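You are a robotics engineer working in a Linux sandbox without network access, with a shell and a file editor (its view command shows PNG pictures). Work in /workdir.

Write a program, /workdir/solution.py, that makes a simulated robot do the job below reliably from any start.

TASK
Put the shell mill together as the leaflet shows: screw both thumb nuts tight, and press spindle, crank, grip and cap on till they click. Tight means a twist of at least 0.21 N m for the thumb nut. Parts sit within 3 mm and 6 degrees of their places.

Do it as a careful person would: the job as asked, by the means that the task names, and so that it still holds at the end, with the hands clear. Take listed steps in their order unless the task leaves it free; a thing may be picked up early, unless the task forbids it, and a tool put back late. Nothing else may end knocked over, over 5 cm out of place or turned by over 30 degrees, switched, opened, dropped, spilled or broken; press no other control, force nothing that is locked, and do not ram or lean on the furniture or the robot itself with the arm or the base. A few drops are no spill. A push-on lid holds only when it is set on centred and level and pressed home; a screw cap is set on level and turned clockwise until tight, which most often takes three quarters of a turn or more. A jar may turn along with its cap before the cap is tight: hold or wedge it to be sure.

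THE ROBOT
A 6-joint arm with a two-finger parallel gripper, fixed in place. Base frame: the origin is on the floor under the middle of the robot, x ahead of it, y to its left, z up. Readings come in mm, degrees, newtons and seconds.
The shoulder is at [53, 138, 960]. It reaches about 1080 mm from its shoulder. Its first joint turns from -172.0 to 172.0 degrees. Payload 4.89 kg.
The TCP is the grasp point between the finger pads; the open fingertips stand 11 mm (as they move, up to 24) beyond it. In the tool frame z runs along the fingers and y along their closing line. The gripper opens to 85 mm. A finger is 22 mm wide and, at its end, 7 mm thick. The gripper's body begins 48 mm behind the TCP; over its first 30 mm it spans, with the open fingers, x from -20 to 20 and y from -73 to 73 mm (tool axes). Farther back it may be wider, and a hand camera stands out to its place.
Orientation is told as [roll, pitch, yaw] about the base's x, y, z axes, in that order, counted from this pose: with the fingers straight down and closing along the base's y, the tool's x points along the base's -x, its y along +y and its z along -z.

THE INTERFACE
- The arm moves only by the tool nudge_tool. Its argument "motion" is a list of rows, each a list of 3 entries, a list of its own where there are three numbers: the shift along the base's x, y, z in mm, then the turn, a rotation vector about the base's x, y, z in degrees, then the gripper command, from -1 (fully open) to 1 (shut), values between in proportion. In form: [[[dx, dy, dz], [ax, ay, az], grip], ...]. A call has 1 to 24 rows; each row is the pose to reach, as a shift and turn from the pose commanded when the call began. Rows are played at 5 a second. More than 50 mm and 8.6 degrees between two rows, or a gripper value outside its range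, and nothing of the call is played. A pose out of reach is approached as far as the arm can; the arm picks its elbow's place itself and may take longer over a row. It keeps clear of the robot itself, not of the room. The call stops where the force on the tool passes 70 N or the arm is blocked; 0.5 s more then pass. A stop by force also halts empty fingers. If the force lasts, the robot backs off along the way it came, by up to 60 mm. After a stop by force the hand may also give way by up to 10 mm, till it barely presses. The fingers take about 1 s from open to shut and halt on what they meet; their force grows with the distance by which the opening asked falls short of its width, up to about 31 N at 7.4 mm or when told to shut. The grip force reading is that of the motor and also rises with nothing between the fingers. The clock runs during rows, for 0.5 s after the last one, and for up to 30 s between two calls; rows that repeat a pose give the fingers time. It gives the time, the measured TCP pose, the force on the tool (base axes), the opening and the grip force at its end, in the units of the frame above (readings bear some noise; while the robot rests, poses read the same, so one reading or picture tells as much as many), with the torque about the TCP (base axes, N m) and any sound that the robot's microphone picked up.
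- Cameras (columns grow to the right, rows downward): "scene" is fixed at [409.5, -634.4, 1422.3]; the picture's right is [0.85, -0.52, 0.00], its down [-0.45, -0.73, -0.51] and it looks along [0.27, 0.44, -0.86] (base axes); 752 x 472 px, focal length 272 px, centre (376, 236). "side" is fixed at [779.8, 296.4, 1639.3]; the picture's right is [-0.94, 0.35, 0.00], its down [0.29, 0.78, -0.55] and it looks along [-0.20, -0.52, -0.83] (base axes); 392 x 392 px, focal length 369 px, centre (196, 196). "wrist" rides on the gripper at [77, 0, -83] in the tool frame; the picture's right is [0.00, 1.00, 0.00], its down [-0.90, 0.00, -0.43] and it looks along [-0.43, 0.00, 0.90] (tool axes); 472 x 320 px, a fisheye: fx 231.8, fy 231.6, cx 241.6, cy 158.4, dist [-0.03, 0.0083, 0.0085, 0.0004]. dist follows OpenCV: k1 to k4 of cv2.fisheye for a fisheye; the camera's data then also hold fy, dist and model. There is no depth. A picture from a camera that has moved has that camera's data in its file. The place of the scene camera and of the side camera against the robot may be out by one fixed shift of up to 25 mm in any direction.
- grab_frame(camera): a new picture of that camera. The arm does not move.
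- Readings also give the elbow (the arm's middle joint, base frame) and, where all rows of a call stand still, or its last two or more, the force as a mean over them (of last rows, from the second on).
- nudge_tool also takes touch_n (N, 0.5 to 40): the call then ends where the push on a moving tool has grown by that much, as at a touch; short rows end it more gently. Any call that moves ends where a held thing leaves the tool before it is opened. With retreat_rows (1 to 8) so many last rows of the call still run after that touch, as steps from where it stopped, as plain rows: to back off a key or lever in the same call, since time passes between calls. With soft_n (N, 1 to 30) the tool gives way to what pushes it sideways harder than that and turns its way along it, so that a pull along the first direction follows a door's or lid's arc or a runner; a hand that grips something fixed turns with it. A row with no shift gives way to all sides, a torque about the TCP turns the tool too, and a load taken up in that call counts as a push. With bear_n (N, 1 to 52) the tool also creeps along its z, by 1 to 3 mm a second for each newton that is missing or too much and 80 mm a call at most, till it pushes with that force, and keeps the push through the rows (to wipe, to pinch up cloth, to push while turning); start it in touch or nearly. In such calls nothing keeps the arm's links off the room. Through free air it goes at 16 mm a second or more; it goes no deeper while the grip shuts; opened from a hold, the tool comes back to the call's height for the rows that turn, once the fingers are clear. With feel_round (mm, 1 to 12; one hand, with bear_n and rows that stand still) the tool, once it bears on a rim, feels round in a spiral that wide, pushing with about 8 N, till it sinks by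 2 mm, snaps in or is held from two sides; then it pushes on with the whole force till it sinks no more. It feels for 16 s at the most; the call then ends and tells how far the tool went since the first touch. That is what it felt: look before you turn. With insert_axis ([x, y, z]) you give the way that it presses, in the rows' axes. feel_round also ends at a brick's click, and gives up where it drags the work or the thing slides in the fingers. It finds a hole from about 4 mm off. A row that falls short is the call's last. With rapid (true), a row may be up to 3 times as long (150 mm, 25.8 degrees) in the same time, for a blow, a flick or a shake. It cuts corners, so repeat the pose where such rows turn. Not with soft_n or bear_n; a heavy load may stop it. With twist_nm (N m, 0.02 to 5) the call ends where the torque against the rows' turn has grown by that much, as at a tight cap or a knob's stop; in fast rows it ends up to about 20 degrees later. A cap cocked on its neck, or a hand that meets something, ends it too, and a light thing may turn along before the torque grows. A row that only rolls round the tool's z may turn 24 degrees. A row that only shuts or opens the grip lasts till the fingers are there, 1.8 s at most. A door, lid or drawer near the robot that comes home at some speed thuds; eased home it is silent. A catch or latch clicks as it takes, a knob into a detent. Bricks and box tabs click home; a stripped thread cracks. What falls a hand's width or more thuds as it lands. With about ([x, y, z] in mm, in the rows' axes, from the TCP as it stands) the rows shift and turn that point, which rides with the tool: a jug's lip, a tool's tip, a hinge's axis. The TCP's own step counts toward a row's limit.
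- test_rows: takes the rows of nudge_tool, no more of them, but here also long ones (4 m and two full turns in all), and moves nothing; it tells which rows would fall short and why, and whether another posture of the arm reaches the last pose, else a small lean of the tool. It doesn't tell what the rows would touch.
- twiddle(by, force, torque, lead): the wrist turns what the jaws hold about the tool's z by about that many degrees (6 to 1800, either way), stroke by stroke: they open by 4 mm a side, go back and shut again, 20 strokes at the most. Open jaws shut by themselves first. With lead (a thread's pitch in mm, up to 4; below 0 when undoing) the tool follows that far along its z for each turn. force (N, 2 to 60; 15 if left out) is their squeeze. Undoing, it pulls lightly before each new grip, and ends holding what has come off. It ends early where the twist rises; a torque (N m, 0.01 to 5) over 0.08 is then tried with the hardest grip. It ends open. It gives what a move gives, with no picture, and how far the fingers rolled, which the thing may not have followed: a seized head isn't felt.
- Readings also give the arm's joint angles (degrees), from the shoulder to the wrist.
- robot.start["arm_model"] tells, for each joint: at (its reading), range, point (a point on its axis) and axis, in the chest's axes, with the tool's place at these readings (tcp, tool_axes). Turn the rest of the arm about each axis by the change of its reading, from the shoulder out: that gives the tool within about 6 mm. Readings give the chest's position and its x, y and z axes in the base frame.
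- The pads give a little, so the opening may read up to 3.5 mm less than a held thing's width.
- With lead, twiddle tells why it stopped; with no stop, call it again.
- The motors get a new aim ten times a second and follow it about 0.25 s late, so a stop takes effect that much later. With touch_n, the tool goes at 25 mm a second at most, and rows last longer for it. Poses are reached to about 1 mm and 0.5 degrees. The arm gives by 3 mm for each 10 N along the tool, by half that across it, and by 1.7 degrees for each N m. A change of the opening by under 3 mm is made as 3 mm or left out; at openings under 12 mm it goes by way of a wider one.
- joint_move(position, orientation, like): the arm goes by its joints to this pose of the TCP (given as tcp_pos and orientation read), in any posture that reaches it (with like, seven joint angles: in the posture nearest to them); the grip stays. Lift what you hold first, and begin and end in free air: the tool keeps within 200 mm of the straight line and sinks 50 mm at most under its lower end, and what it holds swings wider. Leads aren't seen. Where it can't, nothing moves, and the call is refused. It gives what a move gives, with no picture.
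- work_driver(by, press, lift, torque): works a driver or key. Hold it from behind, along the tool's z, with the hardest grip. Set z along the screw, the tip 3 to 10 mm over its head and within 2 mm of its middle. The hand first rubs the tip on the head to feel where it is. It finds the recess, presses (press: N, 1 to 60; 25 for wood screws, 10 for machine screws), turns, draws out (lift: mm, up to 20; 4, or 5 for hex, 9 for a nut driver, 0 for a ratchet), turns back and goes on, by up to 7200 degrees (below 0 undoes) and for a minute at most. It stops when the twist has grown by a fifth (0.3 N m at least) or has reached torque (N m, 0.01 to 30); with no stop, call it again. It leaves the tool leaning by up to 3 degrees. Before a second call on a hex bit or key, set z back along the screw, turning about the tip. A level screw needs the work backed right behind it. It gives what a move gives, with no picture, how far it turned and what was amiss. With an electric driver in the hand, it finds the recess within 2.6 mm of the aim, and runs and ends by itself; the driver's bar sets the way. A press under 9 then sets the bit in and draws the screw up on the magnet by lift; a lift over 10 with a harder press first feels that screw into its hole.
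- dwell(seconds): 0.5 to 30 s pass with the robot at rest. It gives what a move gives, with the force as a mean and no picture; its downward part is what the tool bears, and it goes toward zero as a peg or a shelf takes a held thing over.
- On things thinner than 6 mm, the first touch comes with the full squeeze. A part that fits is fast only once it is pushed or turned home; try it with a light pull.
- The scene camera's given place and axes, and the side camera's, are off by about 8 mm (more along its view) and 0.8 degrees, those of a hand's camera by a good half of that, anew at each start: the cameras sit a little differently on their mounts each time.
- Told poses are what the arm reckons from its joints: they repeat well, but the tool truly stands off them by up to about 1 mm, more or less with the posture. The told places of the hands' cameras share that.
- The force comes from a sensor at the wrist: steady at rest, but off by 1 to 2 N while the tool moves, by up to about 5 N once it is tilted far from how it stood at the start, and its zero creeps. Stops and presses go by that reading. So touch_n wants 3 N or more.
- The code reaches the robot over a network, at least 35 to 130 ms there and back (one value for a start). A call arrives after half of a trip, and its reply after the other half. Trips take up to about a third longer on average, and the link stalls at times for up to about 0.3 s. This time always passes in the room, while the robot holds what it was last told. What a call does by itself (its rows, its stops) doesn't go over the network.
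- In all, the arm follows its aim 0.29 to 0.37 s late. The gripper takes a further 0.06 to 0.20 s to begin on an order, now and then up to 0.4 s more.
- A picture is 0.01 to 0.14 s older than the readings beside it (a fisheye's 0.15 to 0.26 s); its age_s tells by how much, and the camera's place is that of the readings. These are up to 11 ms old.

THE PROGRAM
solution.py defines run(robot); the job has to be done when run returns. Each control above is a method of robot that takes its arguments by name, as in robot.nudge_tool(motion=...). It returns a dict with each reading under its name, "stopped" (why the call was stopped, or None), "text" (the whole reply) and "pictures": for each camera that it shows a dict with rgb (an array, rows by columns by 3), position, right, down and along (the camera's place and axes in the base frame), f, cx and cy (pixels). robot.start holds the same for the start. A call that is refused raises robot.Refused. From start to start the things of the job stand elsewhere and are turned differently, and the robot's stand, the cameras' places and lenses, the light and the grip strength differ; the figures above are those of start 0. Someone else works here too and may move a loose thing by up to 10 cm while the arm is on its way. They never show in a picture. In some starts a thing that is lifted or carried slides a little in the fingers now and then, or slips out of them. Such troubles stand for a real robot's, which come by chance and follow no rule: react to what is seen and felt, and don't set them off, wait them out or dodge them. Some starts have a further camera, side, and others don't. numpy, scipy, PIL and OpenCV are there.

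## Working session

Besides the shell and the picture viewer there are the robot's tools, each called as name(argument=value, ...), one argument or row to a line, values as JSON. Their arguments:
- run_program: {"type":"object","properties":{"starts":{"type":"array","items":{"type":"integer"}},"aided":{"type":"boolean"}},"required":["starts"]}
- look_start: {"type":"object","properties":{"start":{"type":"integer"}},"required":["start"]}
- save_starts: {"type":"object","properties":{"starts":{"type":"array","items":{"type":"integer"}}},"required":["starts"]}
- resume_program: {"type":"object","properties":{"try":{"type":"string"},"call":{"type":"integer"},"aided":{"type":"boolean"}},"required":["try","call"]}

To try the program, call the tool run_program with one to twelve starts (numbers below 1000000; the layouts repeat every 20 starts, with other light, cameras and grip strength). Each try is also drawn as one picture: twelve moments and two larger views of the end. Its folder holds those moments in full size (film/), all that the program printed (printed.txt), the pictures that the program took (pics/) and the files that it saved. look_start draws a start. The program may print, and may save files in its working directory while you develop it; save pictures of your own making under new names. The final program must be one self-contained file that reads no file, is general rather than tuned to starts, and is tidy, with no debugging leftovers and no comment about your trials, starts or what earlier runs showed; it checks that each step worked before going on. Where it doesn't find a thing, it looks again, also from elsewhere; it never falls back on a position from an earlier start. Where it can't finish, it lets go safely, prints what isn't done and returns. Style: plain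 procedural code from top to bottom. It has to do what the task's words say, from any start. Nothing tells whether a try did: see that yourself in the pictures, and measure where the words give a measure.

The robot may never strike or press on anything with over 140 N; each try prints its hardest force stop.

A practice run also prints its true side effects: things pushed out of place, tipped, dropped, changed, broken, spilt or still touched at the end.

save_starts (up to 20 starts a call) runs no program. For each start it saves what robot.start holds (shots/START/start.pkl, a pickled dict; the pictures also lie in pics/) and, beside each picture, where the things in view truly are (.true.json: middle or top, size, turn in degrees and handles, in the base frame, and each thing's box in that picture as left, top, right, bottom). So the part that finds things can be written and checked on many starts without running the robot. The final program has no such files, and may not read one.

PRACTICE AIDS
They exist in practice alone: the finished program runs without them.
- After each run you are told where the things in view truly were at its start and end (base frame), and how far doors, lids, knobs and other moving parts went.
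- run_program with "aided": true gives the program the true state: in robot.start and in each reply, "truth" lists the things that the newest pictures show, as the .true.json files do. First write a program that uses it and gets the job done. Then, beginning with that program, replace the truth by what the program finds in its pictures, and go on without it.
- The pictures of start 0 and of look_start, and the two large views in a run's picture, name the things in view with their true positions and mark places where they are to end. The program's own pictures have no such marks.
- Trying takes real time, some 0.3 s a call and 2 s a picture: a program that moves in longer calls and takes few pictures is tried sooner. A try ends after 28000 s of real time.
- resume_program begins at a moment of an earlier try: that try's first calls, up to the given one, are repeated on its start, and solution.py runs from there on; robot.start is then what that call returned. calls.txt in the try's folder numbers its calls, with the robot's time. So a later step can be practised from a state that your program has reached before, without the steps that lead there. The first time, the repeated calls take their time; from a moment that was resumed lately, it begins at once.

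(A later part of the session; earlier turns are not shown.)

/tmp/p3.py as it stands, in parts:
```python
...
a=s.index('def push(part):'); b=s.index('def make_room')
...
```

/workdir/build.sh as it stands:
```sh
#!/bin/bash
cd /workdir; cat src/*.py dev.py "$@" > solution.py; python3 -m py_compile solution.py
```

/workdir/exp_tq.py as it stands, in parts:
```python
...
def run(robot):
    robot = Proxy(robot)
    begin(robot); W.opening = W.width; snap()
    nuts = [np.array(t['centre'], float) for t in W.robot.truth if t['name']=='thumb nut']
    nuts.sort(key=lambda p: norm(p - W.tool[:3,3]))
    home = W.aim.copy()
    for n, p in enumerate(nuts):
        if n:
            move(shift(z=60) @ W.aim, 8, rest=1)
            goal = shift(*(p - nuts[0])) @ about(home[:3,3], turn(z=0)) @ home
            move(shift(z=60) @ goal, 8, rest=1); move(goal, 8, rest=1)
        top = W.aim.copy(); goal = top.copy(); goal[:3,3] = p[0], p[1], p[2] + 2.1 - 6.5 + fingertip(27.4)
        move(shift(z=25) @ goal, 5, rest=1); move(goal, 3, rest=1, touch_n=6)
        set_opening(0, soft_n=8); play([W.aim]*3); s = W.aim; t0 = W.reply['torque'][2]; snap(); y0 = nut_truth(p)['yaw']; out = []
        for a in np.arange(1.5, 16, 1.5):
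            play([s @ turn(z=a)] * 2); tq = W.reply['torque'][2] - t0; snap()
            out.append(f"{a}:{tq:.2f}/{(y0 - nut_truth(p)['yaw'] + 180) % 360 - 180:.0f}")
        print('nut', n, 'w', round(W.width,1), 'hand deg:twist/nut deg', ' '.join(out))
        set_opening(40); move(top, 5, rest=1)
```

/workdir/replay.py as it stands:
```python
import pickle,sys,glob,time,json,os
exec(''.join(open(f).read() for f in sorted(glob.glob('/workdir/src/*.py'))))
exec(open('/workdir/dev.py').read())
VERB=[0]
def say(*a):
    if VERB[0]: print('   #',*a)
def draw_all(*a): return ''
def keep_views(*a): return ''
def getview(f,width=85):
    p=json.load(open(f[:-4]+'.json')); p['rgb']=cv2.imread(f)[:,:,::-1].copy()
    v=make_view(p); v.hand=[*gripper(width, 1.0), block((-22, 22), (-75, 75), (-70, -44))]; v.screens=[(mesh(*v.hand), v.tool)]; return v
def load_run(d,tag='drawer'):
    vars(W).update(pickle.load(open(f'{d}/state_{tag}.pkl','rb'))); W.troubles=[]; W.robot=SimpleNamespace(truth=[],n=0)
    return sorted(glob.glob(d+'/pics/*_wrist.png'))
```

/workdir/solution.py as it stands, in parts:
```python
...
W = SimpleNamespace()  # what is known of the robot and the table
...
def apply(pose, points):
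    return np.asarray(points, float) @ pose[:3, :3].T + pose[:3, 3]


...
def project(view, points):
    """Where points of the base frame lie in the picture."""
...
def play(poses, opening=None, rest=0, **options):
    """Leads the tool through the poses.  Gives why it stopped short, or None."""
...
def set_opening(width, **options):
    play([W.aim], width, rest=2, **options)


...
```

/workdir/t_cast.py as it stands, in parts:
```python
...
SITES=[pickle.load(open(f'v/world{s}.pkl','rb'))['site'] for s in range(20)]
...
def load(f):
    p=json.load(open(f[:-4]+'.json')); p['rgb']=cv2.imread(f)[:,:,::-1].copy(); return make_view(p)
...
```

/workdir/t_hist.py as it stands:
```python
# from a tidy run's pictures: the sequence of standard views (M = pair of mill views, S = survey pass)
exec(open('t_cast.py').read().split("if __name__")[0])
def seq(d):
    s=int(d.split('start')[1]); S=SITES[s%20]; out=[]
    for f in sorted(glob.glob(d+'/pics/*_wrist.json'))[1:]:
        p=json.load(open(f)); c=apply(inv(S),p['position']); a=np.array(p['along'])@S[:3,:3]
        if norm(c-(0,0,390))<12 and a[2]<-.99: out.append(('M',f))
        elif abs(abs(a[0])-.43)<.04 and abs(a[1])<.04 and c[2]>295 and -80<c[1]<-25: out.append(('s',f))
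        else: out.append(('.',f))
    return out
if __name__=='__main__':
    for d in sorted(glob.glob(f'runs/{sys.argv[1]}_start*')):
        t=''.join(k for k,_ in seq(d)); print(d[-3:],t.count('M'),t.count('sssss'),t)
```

run_program(
  starts=[154,155,156,157,158,159,160,161,162,163,164,165],
  aided=false,
)

```text
start 154: the program ran to its end; ended at 1500 s after 580 calls; force stops 0; side effects: none; picture: runs/042_start154/film.png
truly, at the start (base frame, mm): mill drawer middle [798.0, 12.0, 773.0], turned -110.0 degrees; coil spring middle [696.0, -441.0, 746.0], turned 179.0 degrees; cone burr middle [598.0, -93.0, 764.0], turned -19.0 degrees; ring burr middle [896.0, -59.0, 751.0], turned 139.0 degrees; red hopper middle [534.0, -508.0, 773.0], turned 20.0 degrees; bridge bar middle [452.0, -403.0, 755.0], turned -135.0 degrees; blue spacer middle [309.0, -424.0, 762.0], turned 55.0 degrees; mill spindle middle [749.0, -255.0, 821.0], turned -135.0 degrees; thumb nut middle [390.0, -496.0, 757.0], turned 12.0 degrees; thumb nut middle [331.0, -525.0, 752.0], turned -52.0 degrees; crank arm middle [361.0, -359.0, 759.0], turned -33.0 degrees; crank grip middle [352.0, -635.0, 754.0], turned 132.0 degrees; spindle cap middle [635.0, -55.0, 758.0], turned -151.0 degrees
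truly, at the end (base frame, mm): mill drawer middle [605.0, -309.0, 785.0], turned -135.0 degrees; coil spring middle [622.0, -325.0, 833.0], turned -126.0 degrees; cone burr middle [622.0, -325.0, 853.0], turned -23.0 degrees; ring burr middle [622.0, -325.0, 851.0], turned -6.0 degrees; red hopper middle [623.0, -324.0, 877.0], turned -37.0 degrees; bridge bar middle [622.0, -325.0, 905.0], turned 45.0 degrees; blue spacer middle [622.0, -325.0, 922.0], turned 81.0 degrees; mill spindle middle [622.0, -325.0, 886.0], turned -152.0 degrees; thumb nut middle [659.0, -289.0, 917.0], turned -40.0 degrees; thumb nut middle [585.0, -362.0, 917.0], turned 42.0 degrees; crank arm middle [590.0, -357.0, 949.0], turned -135.0 degrees; crank grip middle [557.0, -390.0, 966.0], turned 16.0 degrees; spindle cap middle [622.0, -325.0, 955.0], turned 177.0 degrees; mill box middle [622.0, -325.0, 839.0], turned -135.0 degrees; white board middle [587.0, -290.0, 759.0], turned -135.0 degrees; shell mill leaflet middle [855.0, -513.0, 873.0], turned -125.0 degrees
The mill is put together.

start 155: the program ran to its end; ended at 1253 s after 451 calls; force stops 0; side effects: none; picture: runs/042_start155/film.png
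truly, at the start (base frame, mm): mill drawer middle [694.0, -45.0, 774.0], turned 138.0 degrees; coil spring middle [440.0, -255.0, 756.0], turned 144.0 degrees; cone burr middle [520.0, -178.0, 764.0], turned -66.0 degrees; ring burr middle [877.0, -184.0, 751.0], turned -138.0 degrees; red hopper middle [441.0, -546.0, 773.0], turned -135.0 degrees; bridge bar middle [382.0, -474.0, 755.0], turned -135.0 degrees; blue spacer middle [223.0, -484.0, 762.0], turned 59.0 degrees; mill spindle middle [679.0, -325.0, 821.0], turned -135.0 degrees; thumb nut middle [368.0, -581.0, 757.0], turned -117.0 degrees; thumb nut middle [268.0, -603.0, 752.0], turned 166.0 degrees; crank arm middle [343.0, -414.0, 765.0], turned -135.0 degrees; crank grip middle [285.0, -682.0, 754.0], turned 163.0 degrees; spindle cap middle [618.0, -130.0, 758.0], turned 78.0 degrees; mill box middle [551.0, -396.0, 839.0], turned -135.0 degrees; white board middle [516.0, -361.0, 759.0], turned -135.0 degrees
truly, at the end (base frame, mm): mill drawer middle [534.0, -380.0, 785.0], turned -135.0 degrees; coil spring middle [552.0, -396.0, 833.0], turned 141.0 degrees; cone burr middle [552.0, -396.0, 853.0], turned -69.0 degrees; ring burr middle [551.0, -397.0, 851.0], turned 83.0 degrees; red hopper middle [552.0, -397.0, 877.0], turned 175.0 degrees; bridge bar middle [552.0, -397.0, 905.0], turned -135.0 degrees; blue spacer middle [551.0, -396.0, 922.0], turned 98.0 degrees; mill spindle middle [552.0, -396.0, 886.0], turned -145.0 degrees; thumb nut middle [588.0, -359.0, 917.0], turned -162.0 degrees; thumb nut middle [515.0, -433.0, 917.0], turned -71.0 degrees; crank arm middle [520.0, -429.0, 949.0], turned -135.0 degrees; crank grip middle [487.0, -462.0, 966.0], turned -168.0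 degrees; spindle cap middle [552.0, -396.0, 955.0], turned 66.0 degrees; mill box middle [552.0, -396.0, 839.0], turned -135.0 degrees; white board middle [516.0, -361.0, 759.0], turned -135.0 degrees; shell mill leaflet middle [806.0, -498.0, 873.0], turned -131.0 degrees
The mill is put together.

start 156: the program ran to its end; ended at 1380 s after 492 calls; force stops 0; side effects: none; picture: runs/042_start156/film.png
truly, at the start (base frame, mm): mill drawer middle [558.0, -176.0, 775.0], turned -135.0 degrees; coil spring middle [663.0, -149.0, 748.0], turned 137.0 degrees; cone burr middle [409.0, -181.0, 759.0], turned -151.0 degrees; ring burr middle [737.0, -307.0, 751.0], turned 123.0 degrees; red hopper middle [353.0, -559.0, 773.0], turned -135.0 degrees; bridge bar middle [276.0, -509.0, 755.0], turned -135.0 degrees; blue spacer middle [130.0, -567.0, 762.0], turned 81.0 degrees; mill spindle middle [573.0, -361.0, 821.0], turned -135.0 degrees; thumb nut middle [232.0, -652.0, 757.0], turned 62.0 degrees; thumb nut middle [303.0, -617.0, 757.0], turned -53.0 degrees; crank arm middle [233.0, -431.0, 761.0], turned -171.0 degrees; crank grip middle [106.0, -508.0, 763.0], turned 147.0 degrees; spindle cap middle [790.0, -238.0, 749.0], turned 61.0 degrees
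truly, at the end (base frame, mm): mill drawer middle [428.0, -415.0, 785.0], turned -135.0 degrees; cone burr middle [445.0, -431.0, 853.0], turned -157.0 degrees; ring burr middle [445.0, -431.0, 851.0], turned -45.0 degrees; red hopper middle [446.0, -431.0, 877.0], turned 162.0 degrees; bridge bar middle [446.0, -432.0, 905.0], turned 44.0 degrees; blue spacer middle [446.0, -432.0, 922.0], turned 126.0 degrees; mill spindle middle [445.0, -431.0, 886.0], turned -139.0 degrees; thumb nut middle [482.0, -395.0, 917.0], turned 34.0 degrees; thumb nut middle [409.0, -468.0, 917.0], turned -4.0 degrees; crank arm middle [413.0, -464.0, 949.0], turned -135.0 degrees; crank grip middle [381.0, -497.0, 966.0], turned 154.0 degrees; spindle cap middle [446.0, -432.0, 956.0], turned 48.0 degrees; mill box middle [445.0, -431.0, 839.0], turned -135.0 degrees; white board middle [410.0, -396.0, 759.0], turned -135.0 degrees; shell mill leaflet middle [662.0, -634.0, 873.0], turned -138.0 degrees
The mill is put together.

start 157: the program ran to its end; ended at 1445 s after 527 calls; force stops 0; side effects: none; picture: runs/042_start157/film.png
truly, at the start (base frame, mm): mill drawer middle [781.0, -25.0, 775.0], turned -56.0 degrees; coil spring middle [856.0, -96.0, 756.0], turned -167.0 degrees; cone burr middle [560.0, -133.0, 764.0], turned -105.0 degrees; ring burr middle [542.0, -216.0, 761.0], turned -23.0 degrees; red hopper middle [530.0, -453.0, 773.0], turned -135.0 degrees; bridge bar middle [427.0, -546.0, 755.0], turned -57.0 degrees; blue spacer middle [386.0, -599.0, 749.0], turned -46.0 degrees; mill spindle middle [749.0, -255.0, 821.0], turned -135.0 degrees; thumb nut middle [499.0, -538.0, 757.0], turned -179.0 degrees; thumb nut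 middle [329.0, -339.0, 752.0], turned -64.0 degrees; crank arm middle [255.0, -446.0, 756.0], turned -98.0 degrees; crank grip middle [322.0, -535.0, 754.0], turned -165.0 degrees; spindle cap middle [920.0, -231.0, 750.0], turned -113.0 degrees
truly, at the end (base frame, mm): mill drawer middle [606.0, -308.0, 785.0], turned -135.0 degrees; cone burr middle [622.0, -325.0, 853.0], turned -114.0 degrees; ring burr middle [622.0, -325.0, 851.0], turned -9.0 degrees; red hopper middle [622.0, -324.0, 877.0], turned 145.0 degrees; bridge bar middle [623.0, -326.0, 905.0], turned 45.0 degrees; blue spacer middle [622.0, -325.0, 922.0], turned -68.0 degrees; mill spindle middle [622.0, -325.0, 886.0], turned -146.0 degrees; thumb nut middle [659.0, -289.0, 917.0], turned 131.0 degrees; thumb nut middle [585.0, -362.0, 917.0], turned -50.0 degrees; crank arm middle [590.0, -357.0, 949.0], turned -135.0 degrees; crank grip middle [557.0, -390.0, 966.0], turned 146.0 degrees; spindle cap middle [622.0, -325.0, 955.0], turned -11.0 degrees; mill box middle [622.0, -325.0, 839.0], turned -135.0 degrees; shell mill leaflet middle [786.0, -501.0, 873.0], turned -129.0 degrees; white board middle [587.0, -290.0, 759.0], turned -135.0 degrees
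The mill is put together.

start 158: the program ran to its end; ended at 1324 s after 475 calls; force stops 0; side effects: none; picture: runs/042_start158/film.png
truly, at the start (base frame, mm): mill drawer middle [645.0, 34.0, 775.0], turned -155.0 degrees; coil spring middle [538.0, -98.0, 756.0], turned -9.0 degrees; cone burr middle [771.0, -110.0, 764.0], turned -119.0 degrees; ring burr middle [814.0, -163.0, 751.0], turned -162.0 degrees; red hopper middle [408.0, -466.0, 773.0], turned 6.0 degrees; bridge bar middle [346.0, -330.0, 755.0], turned 101.0 degrees; blue spacer middle [209.0, -453.0, 762.0], turned -18.0 degrees; mill spindle middle [643.0, -219.0, 821.0], turned -135.0 degrees; thumb nut middle [150.0, -415.0, 752.0], turned -109.0 degrees; thumb nut middle [242.0, -515.0, 754.0], turned -30.0 degrees; crank arm middle [238.0, -337.0, 759.0], turned 136.0 degrees; crank grip middle [329.0, -549.0, 764.0], turned -97.0 degrees; spindle cap middle [792.0, -55.0, 749.0], turned -164.0 degrees; mill box middle [516.0, -290.0, 839.0], turned -135.0 degrees; shell mill leaflet middle [699.0, -490.0, 873.0], turned -146.0 degrees; straining cloth middle [261.0, -757.0, 760.0], its own corners [[277.0, -694.0, 741.0], [195.0, -754.0, 741.0], [221.0, -829.0, 741.0], [370.0, -731.0, 741.0]], 29% lying open
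truly, at the end (base frame, mm): mill drawer middle [499.0, -273.0, 785.0], turned -135.0 degrees; coil spring middle [516.0, -289.0, 833.0], turned -15.0 degrees; cone burr middle [515.0, -290.0, 853.0], turned -87.0 degrees; ring burr middle [516.0, -290.0, 851.0], turned 23.0 degrees; red hopper middle [515.0, -290.0, 877.0], turned -71.0 degrees; bridge bar middle [515.0, -290.0, 905.0], turned 44.0 degrees; blue spacer middle [516.0, -290.0, 922.0], turned 21.0 degrees; mill spindle middle [516.0, -290.0, 886.0], turned -154.0 degrees; thumb nut middle [553.0, -253.0, 917.0], turned 81.0 degrees; thumb nut middle [479.0, -327.0, 917.0], turned -12.0 degrees; crank arm middle [484.0, -322.0, 949.0], turned -135.0 degrees; crank grip middle [451.0, -355.0, 966.0], turned -23.0 degrees; spindle cap middle [516.0, -290.0, 955.0], turned 103.0 degrees; mill box middle [516.0, -290.0, 839.0], turned -135.0 degrees; shell mill leaflet middle [699.0, -490.0, 873.0], turned -146.0 degrees; white board middle [481.0, -255.0, 759.0], turned -135.0 degrees
The mill is put together.

start 159: the program ran to its end; ended at 1379 s after 496 calls; force stops 0; side effects: none; picture: runs/042_start159/film.png
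truly, at the start (base frame, mm): mill drawer middle [634.0, -23.0, 775.0], turned -159.0 degrees; coil spring middle [753.0, -291.0, 746.0], turned 127.0 degrees; cone burr middle [721.0, -156.0, 764.0], turned -40.0 degrees; ring burr middle [494.0, -126.0, 761.0], turned -92.0 degrees; red hopper middle [440.0, -521.0, 773.0], turned 55.0 degrees; bridge bar middle [321.0, -420.0, 755.0], turned 115.0 degrees; blue spacer middle [194.0, -431.0, 762.0], turned 2.0 degrees; mill spindle middle [643.0, -290.0, 821.0], turned -135.0 degrees; thumb nut middle [322.0, -617.0, 757.0], turned -180.0 degrees; thumb nut middle [259.0, -462.0, 757.0], turned 171.0 degrees; crank arm middle [364.0, -565.0, 761.0], turned -49.0 degrees; crank grip middle [232.0, -613.0, 754.0], turned -107.0 degrees; spindle cap middle [839.0, -130.0, 749.0], turned 135.0 degrees; mill box middle [516.0, -361.0, 839.0], turned -135.0 degrees; white board middle [481.0, -325.0, 759.0], turned -135.0 degrees
truly, at the end (base frame, mm): mill drawer middle [498.0, -345.0, 785.0], turned -135.0 degrees; cone burr middle [516.0, -360.0, 853.0], turned -42.0 degrees; ring burr middle [516.0, -360.0, 851.0], turned -108.0 degrees; red hopper middle [516.0, -360.0, 877.0], turned 0.0 degrees; bridge bar middle [517.0, -361.0, 905.0], turned 45.0 degrees; blue spacer middle [516.0, -361.0, 922.0], turned 43.0 degrees; mill spindle middle [516.0, -361.0, 886.0], turned -136.0 degrees; thumb nut middle [479.0, -398.0, 917.0], turned -137.0 degrees; thumb nut middle [553.0, -324.0, 917.0], turned 149.0 degrees; crank arm middle [484.0, -393.0, 949.0], turned -135.0 degrees; crank grip middle [451.0, -426.0, 966.0], turned 161.0 degrees; spindle cap middle [516.0, -361.0, 955.0], turned 103.0 degrees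; mill box middle [516.0, -361.0, 839.0], turned -135.0 degrees; white board middle [481.0, -325.0, 759.0], turned -135.0 degrees; shell mill leaflet middle [692.0, -585.0, 873.0], turned -135.0 degrees
The mill is put together.

start 160: the program ran to its end; ended at 1258 s after 462 calls; force stops 0; side effects: none; picture: runs/042_start160/film.png
truly, at the start (base frame, mm): mill drawer middle [698.0, 65.0, 775.0], turned -24.0 degrees; coil spring middle [531.0, -45.0, 756.0], turned -64.0 degrees; cone burr middle [493.0, -138.0, 764.0], turned 164.0 degrees; ring burr middle [891.0, -71.0, 751.0], turned 67.0 degrees; red hopper middle [460.0, -382.0, 773.0], turned -135.0 degrees; bridge bar middle [210.0, -409.0, 752.0], turned -62.0 degrees; blue spacer middle [355.0, -536.0, 762.0], turned 47.0 degrees; mill spindle middle [679.0, -184.0, 821.0], turned -135.0 degrees; thumb nut middle [432.0, -459.0, 757.0], turned -161.0 degrees; thumb nut middle [259.0, -284.0, 757.0], turned -122.0 degrees; crank arm middle [345.0, -265.0, 761.0], turned -87.0 degrees; crank grip middle [305.0, -397.0, 764.0], turned -146.0 degrees; spindle cap middle [818.0, -12.0, 749.0], turned 119.0 degrees; mill box middle [551.0, -255.0, 839.0], turned -135.0 degrees; shell mill leaflet middle [754.0, -458.0, 873.0], turned -142.0 degrees; white board middle [516.0, -219.0, 759.0], turned -135.0 degrees
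truly, at the end (base frame, mm): mill drawer middle [535.0, -237.0, 785.0], turned -135.0 degrees; coil spring middle [552.0, -255.0, 833.0], turned -81.0 degrees; cone burr middle [551.0, -255.0, 853.0], turned 158.0 degrees; ring burr middle [552.0, -255.0, 851.0], turned 129.0 degrees; red hopper middle [553.0, -254.0, 877.0], turned 147.0 degrees; bridge bar middle [552.0, -256.0, 905.0], turned 45.0 degrees; blue spacer middle [552.0, -255.0, 922.0], turned 67.0 degrees; mill spindle middle [552.0, -255.0, 886.0], turned -155.0 degrees; thumb nut middle [588.0, -218.0, 917.0], turned 174.0 degrees; thumb nut middle [515.0, -291.0, 917.0], turned -81.0 degrees; crank arm middle [520.0, -287.0, 949.0], turned -135.0 degrees; crank grip middle [487.0, -320.0, 966.0], turned 177.0 degrees; spindle cap middle [552.0, -255.0, 955.0], turned 41.0 degrees; mill box middle [552.0, -255.0, 839.0], turned -135.0 degrees; white board middle [516.0, -219.0, 759.0], turned -135.0 degrees; shell mill leaflet middle [754.0, -458.0, 873.0], turned -142.0 degrees
The mill is put together.

start 161: the program ran to its end; ended at 1355 s after 507 calls; force stops 0; side effects: none; picture: runs/042_start161/film.png
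truly, at the start (base frame, mm): mill drawer middle [661.0, -111.0, 772.0], turned -23.0 degrees; coil spring middle [378.0, -187.0, 756.0], turned 75.0 degrees; cone burr middle [438.0, -174.0, 764.0], turned -63.0 degrees; ring burr middle [496.0, -55.0, 761.0], turned -95.0 degrees; red hopper middle [298.0, -576.0, 773.0], turned 70.0 degrees; bridge bar middle [240.0, -474.0, 755.0], turned -135.0 degrees; blue spacer middle [158.0, -661.0, 749.0], turned 132.0 degrees; mill spindle middle [537.0, -325.0, 821.0], turned -135.0 degrees; thumb nut middle [144.0, -634.0, 747.0], turned 51.0 degrees; thumb nut middle [188.0, -557.0, 757.0], turned -152.0 degrees; crank arm middle [156.0, -373.0, 756.0], turned -86.0 degrees; crank grip middle [110.0, -568.0, 764.0], turned 140.0 degrees; spindle cap middle [360.0, -282.0, 758.0], turned 74.0 degrees; mill box middle [410.0, -396.0, 839.0], turned -135.0 degrees; white board middle [375.0, -361.0, 759.0], turned -135.0 degrees; shell mill leaflet middle [607.0, -591.0, 873.0], turned -138.0 degrees
truly, at the end (base frame, mm): mill drawer middle [393.0, -379.0, 785.0], turned -135.0 degrees; coil spring middle [410.0, -397.0, 833.0], turned 51.0 degrees; cone burr middle [410.0, -396.0, 853.0], turned -69.0 degrees; ring burr middle [410.0, -396.0, 851.0], turned 70.0 degrees; red hopper middle [410.0, -395.0, 877.0], turned 12.0 degrees; bridge bar middle [410.0, -397.0, 905.0], turned 45.0 degrees; blue spacer middle [410.0, -397.0, 922.0], turned -167.0 degrees; mill spindle middle [410.0, -396.0, 886.0], turned -140.0 degrees; thumb nut middle [447.0, -360.0, 917.0], turned 19.0 degrees; thumb nut middle [373.0, -433.0, 917.0], turned -102.0 degrees; crank arm middle [378.0, -428.0, 949.0], turned -135.0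 degrees; crank grip middle [345.0, -461.0, 966.0], turned 105.0 degrees; spindle cap middle [410.0, -396.0, 955.0], turned 82.0 degrees; mill box middle [410.0, -396.0, 839.0], turned -135.0 degrees; white board middle [375.0, -361.0, 759.0], turned -135.0 degrees; shell mill leaflet middle [607.0, -591.0, 873.0], turned -138.0 degrees
The mill is put together.

start 162: the program ran to its end; ended at 1489 s after 510 calls; force stops 0; side effects: none; picture: runs/042_start162/film.png
truly, at the start (base frame, mm): mill drawer middle [699.0, -251.0, 775.0], turned -136.0 degrees; coil spring middle [801.0, -396.0, 746.0], turned -24.0 degrees; cone burr middle [532.0, -253.0, 764.0], turned 67.0 degrees; ring burr middle [441.0, -321.0, 761.0], turned 127.0 degrees; red hopper middle [443.0, -680.0, 773.0], turned 35.0 degrees; bridge bar middle [245.0, -708.0, 755.0], turned 128.0 degrees; blue spacer middle [341.0, -642.0, 762.0], turned -58.0 degrees; mill spindle middle [643.0, -431.0, 821.0], turned -135.0 degrees; thumb nut middle [388.0, -612.0, 757.0], turned 100.0 degrees; thumb nut middle [318.0, -782.0, 757.0], turned -59.0 degrees; crank arm middle [287.0, -494.0, 761.0], turned -100.0 degrees; crank grip middle [178.0, -590.0, 764.0], turned -13.0 degrees; spindle cap middle [842.0, -274.0, 749.0], turned -41.0 degrees; mill box middle [516.0, -502.0, 839.0], turned -135.0 degrees; white board middle [481.0, -467.0, 759.0], turned -135.0 degrees
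truly, at the end (base frame, mm): mill drawer middle [499.0, -486.0, 785.0], turned -135.0 degrees; coil spring middle [516.0, -502.0, 833.0], turned -166.0 degrees; cone burr middle [516.0, -502.0, 853.0], turned 66.0 degrees; ring burr middle [516.0, -502.0, 851.0], turned 161.0 degrees; red hopper middle [516.0, -502.0, 877.0], turned 28.0 degrees; bridge bar middle [517.0, -503.0, 905.0], turned 45.0 degrees; blue spacer middle [517.0, -503.0, 922.0], turned -22.0 degrees; mill spindle middle [516.0, -503.0, 886.0], turned -140.0 degrees; thumb nut middle [553.0, -466.0, 917.0], turned 32.0 degrees; thumb nut middle [479.0, -539.0, 917.0], turned -16.0 degrees; crank arm middle [484.0, -535.0, 949.0], turned -135.0 degrees; crank grip middle [451.0, -567.0, 966.0], turned 13.0 degrees; spindle cap middle [516.0, -503.0, 955.0], turned -57.0 degrees; mill box middle [516.0, -502.0, 839.0], turned -135.0 degrees; shell mill leaflet middle [720.0, -672.0, 873.0], turned -138.0 degrees; white board middle [481.0, -467.0, 759.0], turned -135.0 degrees
The mill is put together.

start 163: the program ran to its end; ended at 1435 s after 537 calls; force stops 0; side effects: none; picture: runs/042_start163/film.png
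truly, at the start (base frame, mm): mill drawer middle [685.0, -13.0, 772.0], turned -143.0 degrees; coil spring middle [334.0, -187.0, 746.0], turned -45.0 degrees; cone burr middle [799.0, -157.0, 754.0], turned 162.0 degrees; ring burr middle [675.0, -188.0, 761.0], turned -135.0 degrees; red hopper middle [335.0, -488.0, 773.0], turned 35.0 degrees; bridge bar middle [311.0, -403.0, 755.0], turned -135.0 degrees; blue spacer middle [156.0, -530.0, 749.0], turned 132.0 degrees; mill spindle middle [608.0, -255.0, 821.0], turned -135.0 degrees; thumb nut middle [210.0, -555.0, 747.0], turned 62.0 degrees; thumb nut middle [233.0, -295.0, 753.0], turned -124.0 degrees; crank arm middle [235.0, -389.0, 761.0], turned -139.0 degrees; crank grip middle [155.0, -432.0, 764.0], turned -39.0 degrees; spindle cap middle [462.0, -180.0, 758.0], turned -50.0 degrees; mill box middle [481.0, -325.0, 839.0], turned -135.0 degrees; white board middle [445.0, -290.0, 759.0], turned -135.0 degrees; shell mill leaflet middle [683.0, -510.0, 873.0], turned -142.0 degrees
truly, at the end (base frame, mm): mill drawer middle [464.0, -308.0, 785.0], turned -135.0 degrees; coil spring middle [481.0, -326.0, 833.0], turned -45.0 degrees; cone burr middle [481.0, -326.0, 853.0], turned 134.0 degrees; ring burr middle [480.0, -325.0, 851.0], turned 166.0 degrees; red hopper middle [479.0, -326.0, 877.0], turned -13.0 degrees; bridge bar middle [482.0, -325.0, 905.0], turned 45.0 degrees; blue spacer middle [481.0, -326.0, 922.0], turned -22.0 degrees; mill spindle middle [481.0, -326.0, 886.0], turned -142.0 degrees; thumb nut middle [518.0, -289.0, 917.0], turned 57.0 degrees; thumb nut middle [444.0, -362.0, 917.0], turned -99.0 degrees; crank arm middle [449.0, -358.0, 949.0], turned -135.0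 degrees; crank grip middle [416.0, -391.0, 966.0], turned -79.0 degrees; spindle cap middle [481.0, -326.0, 955.0], turned -48.0 degrees; mill box middle [481.0, -326.0, 839.0], turned -135.0 degrees; white board middle [446.0, -290.0, 759.0], turned -135.0 degrees; shell mill leaflet middle [683.0, -510.0, 873.0], turned -142.0 degrees
The mill is put together.

start 164: the program ran to its end; ended at 1334 s after 488 calls; force stops 0; side effects: none; picture: runs/042_start164/film.png
truly, at the start (base frame, mm): mill drawer middle [757.0, 69.0, 772.0], turned 94.0 degrees; coil spring middle [482.0, -165.0, 756.0], turned 30.0 degrees; cone burr middle [434.0, -89.0, 760.0], turned 4.0 degrees; ring burr middle [879.0, -60.0, 751.0], turned -128.0 degrees; red hopper middle [478.0, -397.0, 773.0], turned -158.0 degrees; bridge bar middle [382.0, -332.0, 755.0], turned -135.0 degrees; blue spacer middle [419.0, -460.0, 762.0], turned 1.0 degrees; mill spindle middle [679.0, -184.0, 821.0], turned -135.0 degrees; thumb nut middle [328.0, -501.0, 757.0], turned 158.0 degrees; thumb nut middle [278.0, -459.0, 757.0], turned -4.0 degrees; crank arm middle [350.0, -259.0, 761.0], turned 79.0 degrees; crank grip middle [195.0, -350.0, 763.0], turned -161.0 degrees; spindle cap middle [842.0, -22.0, 749.0], turned -33.0 degrees; mill box middle [552.0, -255.0, 839.0], turned -135.0 degrees; white board middle [516.0, -219.0, 759.0], turned -135.0 degrees
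truly, at the end (base frame, mm): mill drawer middle [535.0, -237.0, 785.0], turned -135.0 degrees; coil spring middle [551.0, -254.0, 833.0], turned 14.0 degrees; cone burr middle [552.0, -254.0, 853.0], turned 9.0 degrees; ring burr middle [552.0, -255.0, 851.0], turned 84.0 degrees; red hopper middle [553.0, -254.0, 877.0], turned 123.0 degrees; bridge bar middle [552.0, -255.0, 905.0], turned 45.0 degrees; blue spacer middle [552.0, -255.0, 922.0], turned 25.0 degrees; mill spindle middle [552.0, -255.0, 886.0], turned -154.0 degrees; thumb nut middle [515.0, -291.0, 917.0], turned -169.0 degrees; thumb nut middle [589.0, -218.0, 917.0], turned -11.0 degrees; crank arm middle [519.0, -287.0, 949.0], turned -135.0 degrees; crank grip middle [486.0, -319.0, 966.0], turned 146.0 degrees; spindle cap middle [552.0, -255.0, 955.0], turned -106.0 degrees; mill box middle [552.0, -255.0, 839.0], turned -135.0 degrees; shell mill leaflet middle [781.0, -389.0, 873.0], turned -136.0 degrees; white board middle [516.0, -219.0, 759.0], turned -135.0 degrees
The mill is put together.

start 165: the program ran to its end; ended at 1284 s after 459 calls; force stops 0; side effects: none; picture: runs/042_start165/film.png
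truly, at the start (base frame, mm): mill drawer middle [674.0, -18.0, 773.0], turned 125.0 degrees; coil spring middle [431.0, -94.0, 746.0], turned -147.0 degrees; cone burr middle [399.0, -199.0, 764.0], turned -74.0 degrees; ring burr middle [808.0, -122.0, 751.0], turned -8.0 degrees; red hopper middle [272.0, -596.0, 773.0], turned -24.0 degrees; bridge bar middle [315.0, -385.0, 755.0], turned 40.0 degrees; blue spacer middle [228.0, -415.0, 762.0], turned -33.0 degrees; mill spindle middle [608.0, -255.0, 821.0], turned -135.0 degrees; thumb nut middle [190.0, -526.0, 752.0], turned -39.0 degrees; thumb nut middle [238.0, -496.0, 757.0], turned -18.0 degrees; crank arm middle [272.0, -343.0, 765.0], turned -135.0 degrees; crank grip middle [108.0, -419.0, 760.0], turned 143.0 degrees; spindle cap middle [752.0, -180.0, 758.0], turned 126.0 degrees; mill box middle [481.0, -325.0, 839.0], turned -135.0 degrees; white board middle [445.0, -290.0, 759.0], turned -135.0 degrees; shell mill leaflet middle [673.0, -519.0, 873.0], turned -128.0 degrees
truly, at the end (base frame, mm): mill drawer middle [465.0, -308.0, 785.0], turned -135.0 degrees; coil spring middle [481.0, -326.0, 833.0], turned -143.0 degrees; cone burr middle [481.0, -325.0, 853.0], turned -70.0 degrees; ring burr middle [481.0, -325.0, 851.0], turned -124.0 degrees; red hopper middle [482.0, -326.0, 877.0], turned -77.0 degrees; bridge bar middle [480.0, -326.0, 905.0], turned 45.0 degrees; blue spacer middle [481.0, -326.0, 922.0], turned 8.0 degrees; mill spindle middle [481.0, -325.0, 886.0], turned -147.0 degrees; thumb nut middle [444.0, -362.0, 917.0], turned 68.0 degrees; thumb nut middle [518.0, -288.0, 917.0], turned -41.0 degrees; crank arm middle [449.0, -358.0, 949.0], turned -135.0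 degrees; crank grip middle [416.0, -391.0, 966.0], turned -67.0 degrees; spindle cap middle [481.0, -325.0, 955.0], turned 109.0 degrees; mill box middle [481.0, -325.0, 839.0], turned -135.0 degrees; white board middle [446.0, -290.0, 759.0], turned -135.0 degrees; shell mill leaflet middle [673.0, -519.0, 873.0], turned -128.0 degrees
The mill is put together.
```

```bash
cd /workdir; cmp solution.py runs/042_start165/solution.py && cmp solution.py final_037.py && echo same; python3 t_hist.py 042; for d in runs/042_start*; do echo ${d##*start} $(grep twiddle $d/calls.txt | awk '{printf "%s ",$1}'); done
python3 - <<'E'
import sys; sys.argv=['x']
exec(open('t_hist.py').read().split("if __name__=='__main__':\n    for d in sorted(glob.glob(f'runs")[0])
rows=[]
for s in (156,157,159):
    q=seq(f'runs/042_start{s}'); idx=[i for i,(k,_) in enumerate(q) if k=='M']
    row=[]
    for i in idx[2:6]:
        v=load(q[i-1][1][:-5]+'.png'); c,r=project(v,apply(SITES[s%20],(0,0,90))).astype(int)
        im=(255*(v.image[r-40:r+40,c-40:c+40,::-1]/255)**.5).astype(np.uint8); row.append(cv2.resize(im,None,fx=3.5,fy=3.5,interpolation=cv2.INTER_CUBIC))
    rows.append(np.hstack(row))
cv2.imwrite('v/spr.png',np.vstack(rows))
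E
```

```text
same
154 16 2 ........sssssss.M.......M.......M.......M.....M....................M.......M............M.......M........M...........M.......M.....Msssssss............M........M........M
155 0 1 ........sssssss......................................................................................................................
156 15 2 ........sssssss.M.......M.......M...........M.......M.......M.......M.......M........M.....Msssssss...........M.......M............M........M........M
157 14 2 ........sssssss.M...........M.......M....sssssss.......M.......M........M.......M.......M........M...........M.......M............M........M............M
158 14 1 ........sssssss.M.......M.......M.......M.......M.......M.......M.......M........M............M.......M............M............M........M
159 15 2 ........sssssss.M.......M.......M.......M..sssssss.......M.......M......M.....M.......M........M...........M.......M............M........M........M
160 14 1 ........sssssss.M...........M.......M.......M.......M.......M.......M.......M........M...........M.......M............M........M........M
161 14 1 ........sssssss.M...........M.......M.......M.......M.......M.......M.......M.............M...........M...........M............M........M........M
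162 16 2 ........sssssss.M......Msssssss......M.......M.......M.......M.......M........M.......M.......M........M...........M.......M............M........M........M
163 0 2 ........sssssss..................................................................................................................sssssss..................
164 14 1 ........sssssss.M...............M.......M.......M.......M.......M.......M.......M........M...........M.......M............M........M........M
165 14 1 ........sssssss.M...........M.......M...........M.......M.......M.......M.......M........M...........M.......M........M........M........M
154 344 345 346 378 379 380 386 393 400
155 260 261 262 295 296 297 303 310 311 317
156 259 260 261 323 324 325 331 338 339 345
157 284 285 286 318 319 320 326 332 333 339 340
158 253 254 255 290 291 292 298 305 306 312
159 272 273 274 313 314 315 321 328 329 335
160 260 261 262 293 294 295 301 307 314
161 288 289 290 321 322 323 329 335 342
162 296 297 298 331 332 333 339 346 353 354 355
163 260 261 262 322 323 324 330 337 338 344
164 283 284 285 316 317 318 324 330 337
165 273 274 275 307 308 309 315 322 328
```

View /workdir/v/spr.png

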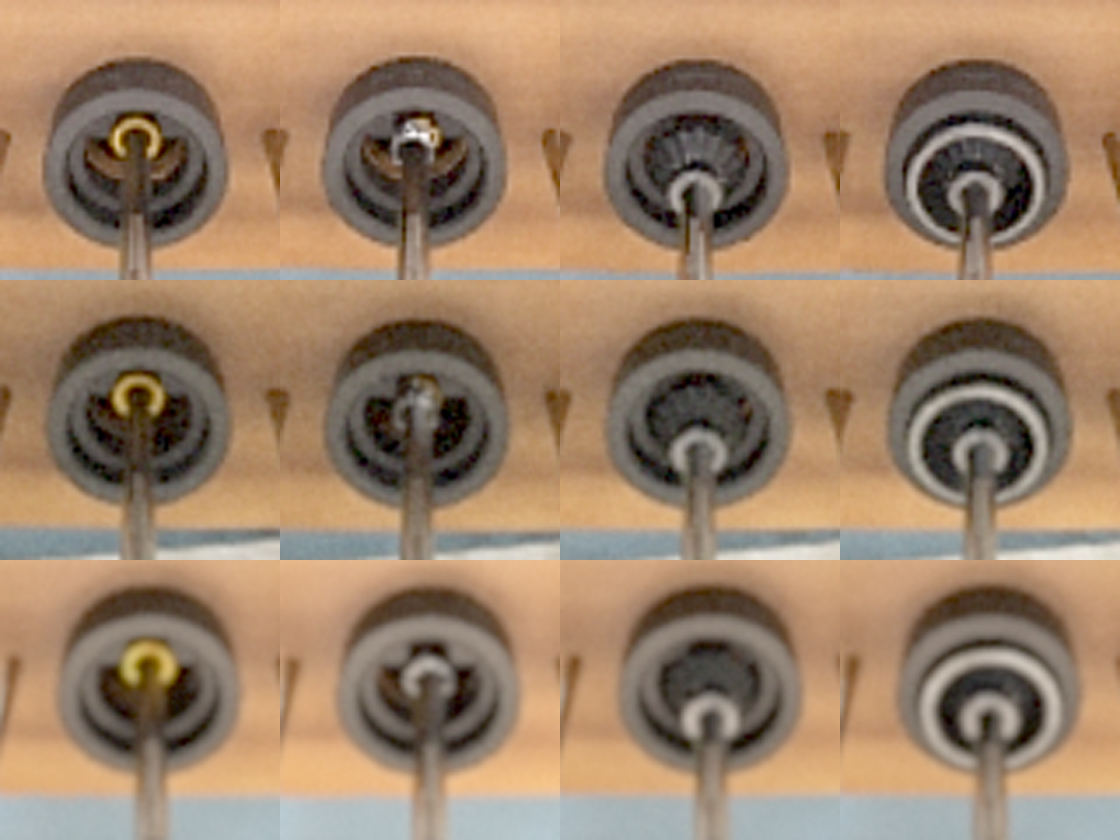

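```bash
cd /workdir; python3 - <<'E'
import sys; sys.argv=['x']
exec(open('t_cast.py').read().split("if __name__")[0])
for s in (155,163,160,143):
    d=glob.glob(f'runs/04[02]_start{s}')[0]; S=SITES[s%20]; fs=sorted(glob.glob(d+'/pics/*_wrist.json'))
    p=json.load(open(fs[17])); c0=np.array(p['position']); print(s,apply(inv(S),c0).round(1),(np.array(p['along'])@S[:3,:3]).round(3))
    t=''
    for f in fs[1:]:
        p=json.load(open(f)); c=apply(inv(S),p['position']); a=np.array(p['along'])@S[:3,:3]
        t+='M' if norm(np.array(p['position'])-c0)<3 else 's' if abs(abs(a[0])-.43)<.04 and abs(a[1])<.04 and c[2]>295 and -80<c[1]<-25 else '.'
    print(t.count('M'),t)
E
python3 - <<'E'
s=open('exp_tq.py').read()
s=s.replace("        set_opening(0, soft_n=8); play([W.aim]*3); s = W.aim; t0 = W.reply['torque'][2];","        play([W.aim]*2); t0 = W.reply['torque'][2]; set_opening(0, soft_n=8); play([W.aim]*3); s = W.aim;")
open('exp_tq.py','w').write(s)
E
sed -n 355,359p runs/042_start162/calls.txt; ./build.sh exp_tq.py; grep -n "t0 = W.reply" solution.py | cut -c1-160
```

```text
155 [ -0.2  -6.2 400.9] [ 0. -0. -1.]
14 ........sssssss.M...........M.......M.......M.......M.......M.......M.......M........M...........M.......M........M........M........M
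163 [  1.1  -3.3 376.2] [ 0. -0. -1.]
15 ........sssssss.M.......M.......M...........M.......M.......M.......M.......M........M...............M.......M............M.....Msssssss........M........M
160 [ -1.9   0.7 388.4] [-0.  0. -1.]
14 ........sssssss.M...........M.......M.......M.......M.......M.......M.......M........M...........M.......M............M........M........M
143 [  2.9   0.1 385.9] [-0. -0. -1.]
14 ........sssssss.M.......M.......M...........M.......M.........M.......M.......M........M...............M........M............M............M........M
355 1212.4 s twiddle
356 1213.8 s nudge_tool
357 1215.9 s nudge_tool
358 1218.4 s nudge_tool
359 1218.4 s grab_frame
1971:        play([W.aim]*2); t0 = W.reply['torque'][2]; set_opening(0, soft_n=8); play([W.aim]*3); s = W.aim; snap(); y0 = nut_truth(p)['yaw']; out = []
```

resume_program(
  try="042_start162",
  call=357,
  aided=true,
)

```text
start 162: the program ran to its end; ended at 1274 s after 60 calls; force stops 0; side effects: none; picture: runs/043_start162/film.png
truly, at the start (base frame, mm): mill drawer middle [699.0, -251.0, 775.0], turned -136.0 degrees; coil spring middle [801.0, -396.0, 746.0], turned -24.0 degrees; cone burr middle [532.0, -253.0, 764.0], turned 67.0 degrees; ring burr middle [441.0, -321.0, 761.0], turned 127.0 degrees; red hopper middle [443.0, -680.0, 773.0], turned 35.0 degrees; bridge bar middle [245.0, -708.0, 755.0], turned 128.0 degrees; blue spacer middle [341.0, -642.0, 762.0], turned -58.0 degrees; mill spindle middle [643.0, -431.0, 821.0], turned -135.0 degrees; thumb nut middle [388.0, -612.0, 757.0], turned 100.0 degrees; thumb nut middle [318.0, -782.0, 757.0], turned -59.0 degrees; crank arm middle [287.0, -494.0, 761.0], turned -100.0 degrees;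 crank grip middle [178.0, -590.0, 764.0], turned -13.0 degrees; spindle cap middle [842.0, -274.0, 749.0], turned -41.0 degrees; mill box middle [516.0, -502.0, 839.0], turned -135.0 degrees; white board middle [481.0, -467.0, 759.0], turned -135.0 degrees
truly, at the end (base frame, mm): mill drawer middle [498.0, -486.0, 785.0], turned -135.0 degrees; coil spring middle [515.0, -502.0, 833.0], turned -166.0 degrees; cone burr middle [516.0, -502.0, 853.0], turned 66.0 degrees; ring burr middle [515.0, -502.0, 851.0], turned 161.0 degrees; red hopper middle [516.0, -502.0, 877.0], turned 28.0 degrees; bridge bar middle [517.0, -503.0, 905.0], turned 45.0 degrees; blue spacer middle [340.0, -642.0, 762.0], turned -58.0 degrees; mill spindle middle [516.0, -502.0, 886.0], turned -140.0 degrees; thumb nut middle [553.0, -466.0, 917.0], turned 32.0 degrees; thumb nut middle [479.0, -539.0, 917.0], turned -16.0 degrees; crank arm middle [286.0, -494.0, 761.0], turned -100.0 degrees; crank grip middle [178.0, -590.0, 764.0], turned -13.0 degrees; spindle cap middle [842.0, -274.0, 749.0], turned -41.0 degrees; mill box middle [516.0, -502.0, 839.0], turned -135.0 degrees; white board middle [481.0, -467.0, 759.0], turned -135.0 degrees; shell mill leaflet middle [720.0, -672.0, 873.0], turned -138.0 degrees
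nut 0 w 27.9 hand deg:twist/nut deg 1.5:0.42/0 3.0:0.40/0 4.5:0.36/0 6.0:0.34/0 7.5:0.25/0 9.0:0.25/0 10.5:0.27/0 12.0:0.22/0 13.5:0.15/0 15.0:0.19/0
nut 1 w 27.3 hand deg:twist/nut deg 1.5:0.20/0 3.0:0.19/0 4.5:0.11/0 6.0:0.12/0 7.5:0.05/0 9.0:-0.03/0 10.5:-0.01/0 12.0:0.02/0 13.5:0.05/0 15.0:0.13/0
```

```bash
cd /workdir; cp final_037.py solution.py; cmp solution.py runs/042_start165/solution.py && echo restored
```

```text
restored
```

```bash
cd /workdir; python3 - <<'E'
import glob,cv2,numpy as np
H={132:'........sssssss.M.......M.......M.....Msssssss',144:'........sssssss.M...............M.......M.......M.......M.......M.......M.......M........M...........M.....M',
149:'........sssssss.M.......M.......M.......M.....M',150:'........sssssss.M...........M.......M.......M.......M.......M.......M.......M.....M',
1150:'........sssssss.M...........M.......M.......M.......M.......M.......M.......M.....Msssssss........M...........M............M.....M',
152:'........sssssss.M.......M.......M..sssssss.......M.......M........M.......M.......M........M...........M.......M..........M',
154:'........sssssss.M.......M.......M.......M.....M',1154:'........sssssss.M.......M.......M.......M.....M....................M.......M............M.......M........M...........M.......M.....M',
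156:'........sssssss.M.......M.......M...........M.......M.......M.......M.......M........M.....M',
159:'........sssssss.M.......M.......M.......M..sssssss.......M.......M......M',162:'........sssssss.M......M',
1162:'........sssssss.M......Msssssss......M.......M.......M.......M.......M........M',2162:'........sssssss.M......Msssssss......M.......M.......M.......M.......M........M.......M',
163:'........sssssss.M.......M.......M...........M.......M.......M.......M.......M........M...............M.......M............M.....M'}
H[132]=H[132][:-7]; T=[]
for k,h in H.items():
    s=k%1000; fs=sorted(glob.glob(f'runs/04[02]_start{s}/pics/*_wrist.png'))[1:]; i=len(h)-1
    a=np.hstack([cv2.resize(cv2.imread(fs[j]),(330,224),interpolation=cv2.INTER_AREA) for j in (i-2,i)]); cv2.putText(a,str(s),(4,20),0,.7,(0,255,255),2); T.append(a)
cv2.imwrite('v/rec.png',np.vstack([np.hstack(T[i:i+2]) for i in range(0,14,2)]))
E
```

```text
(no output)
```

View /workdir/v/rec.png

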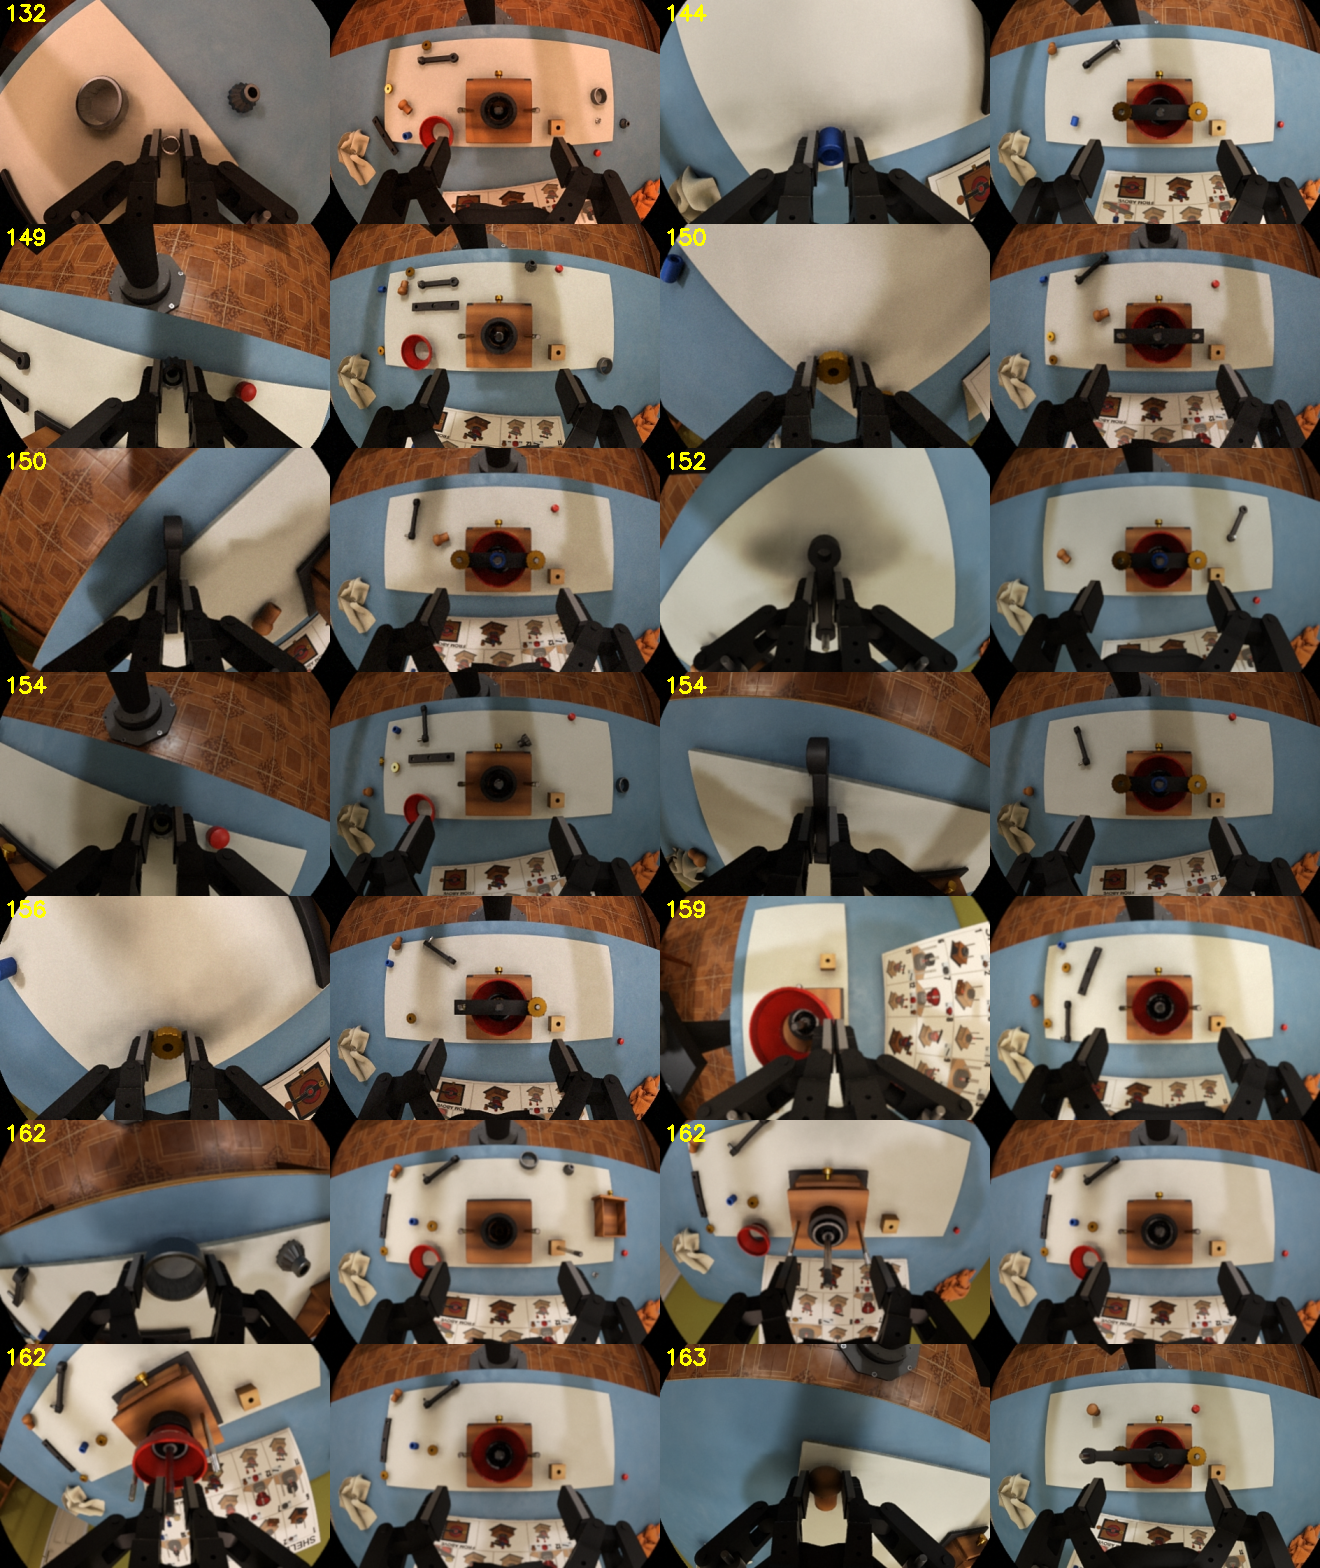

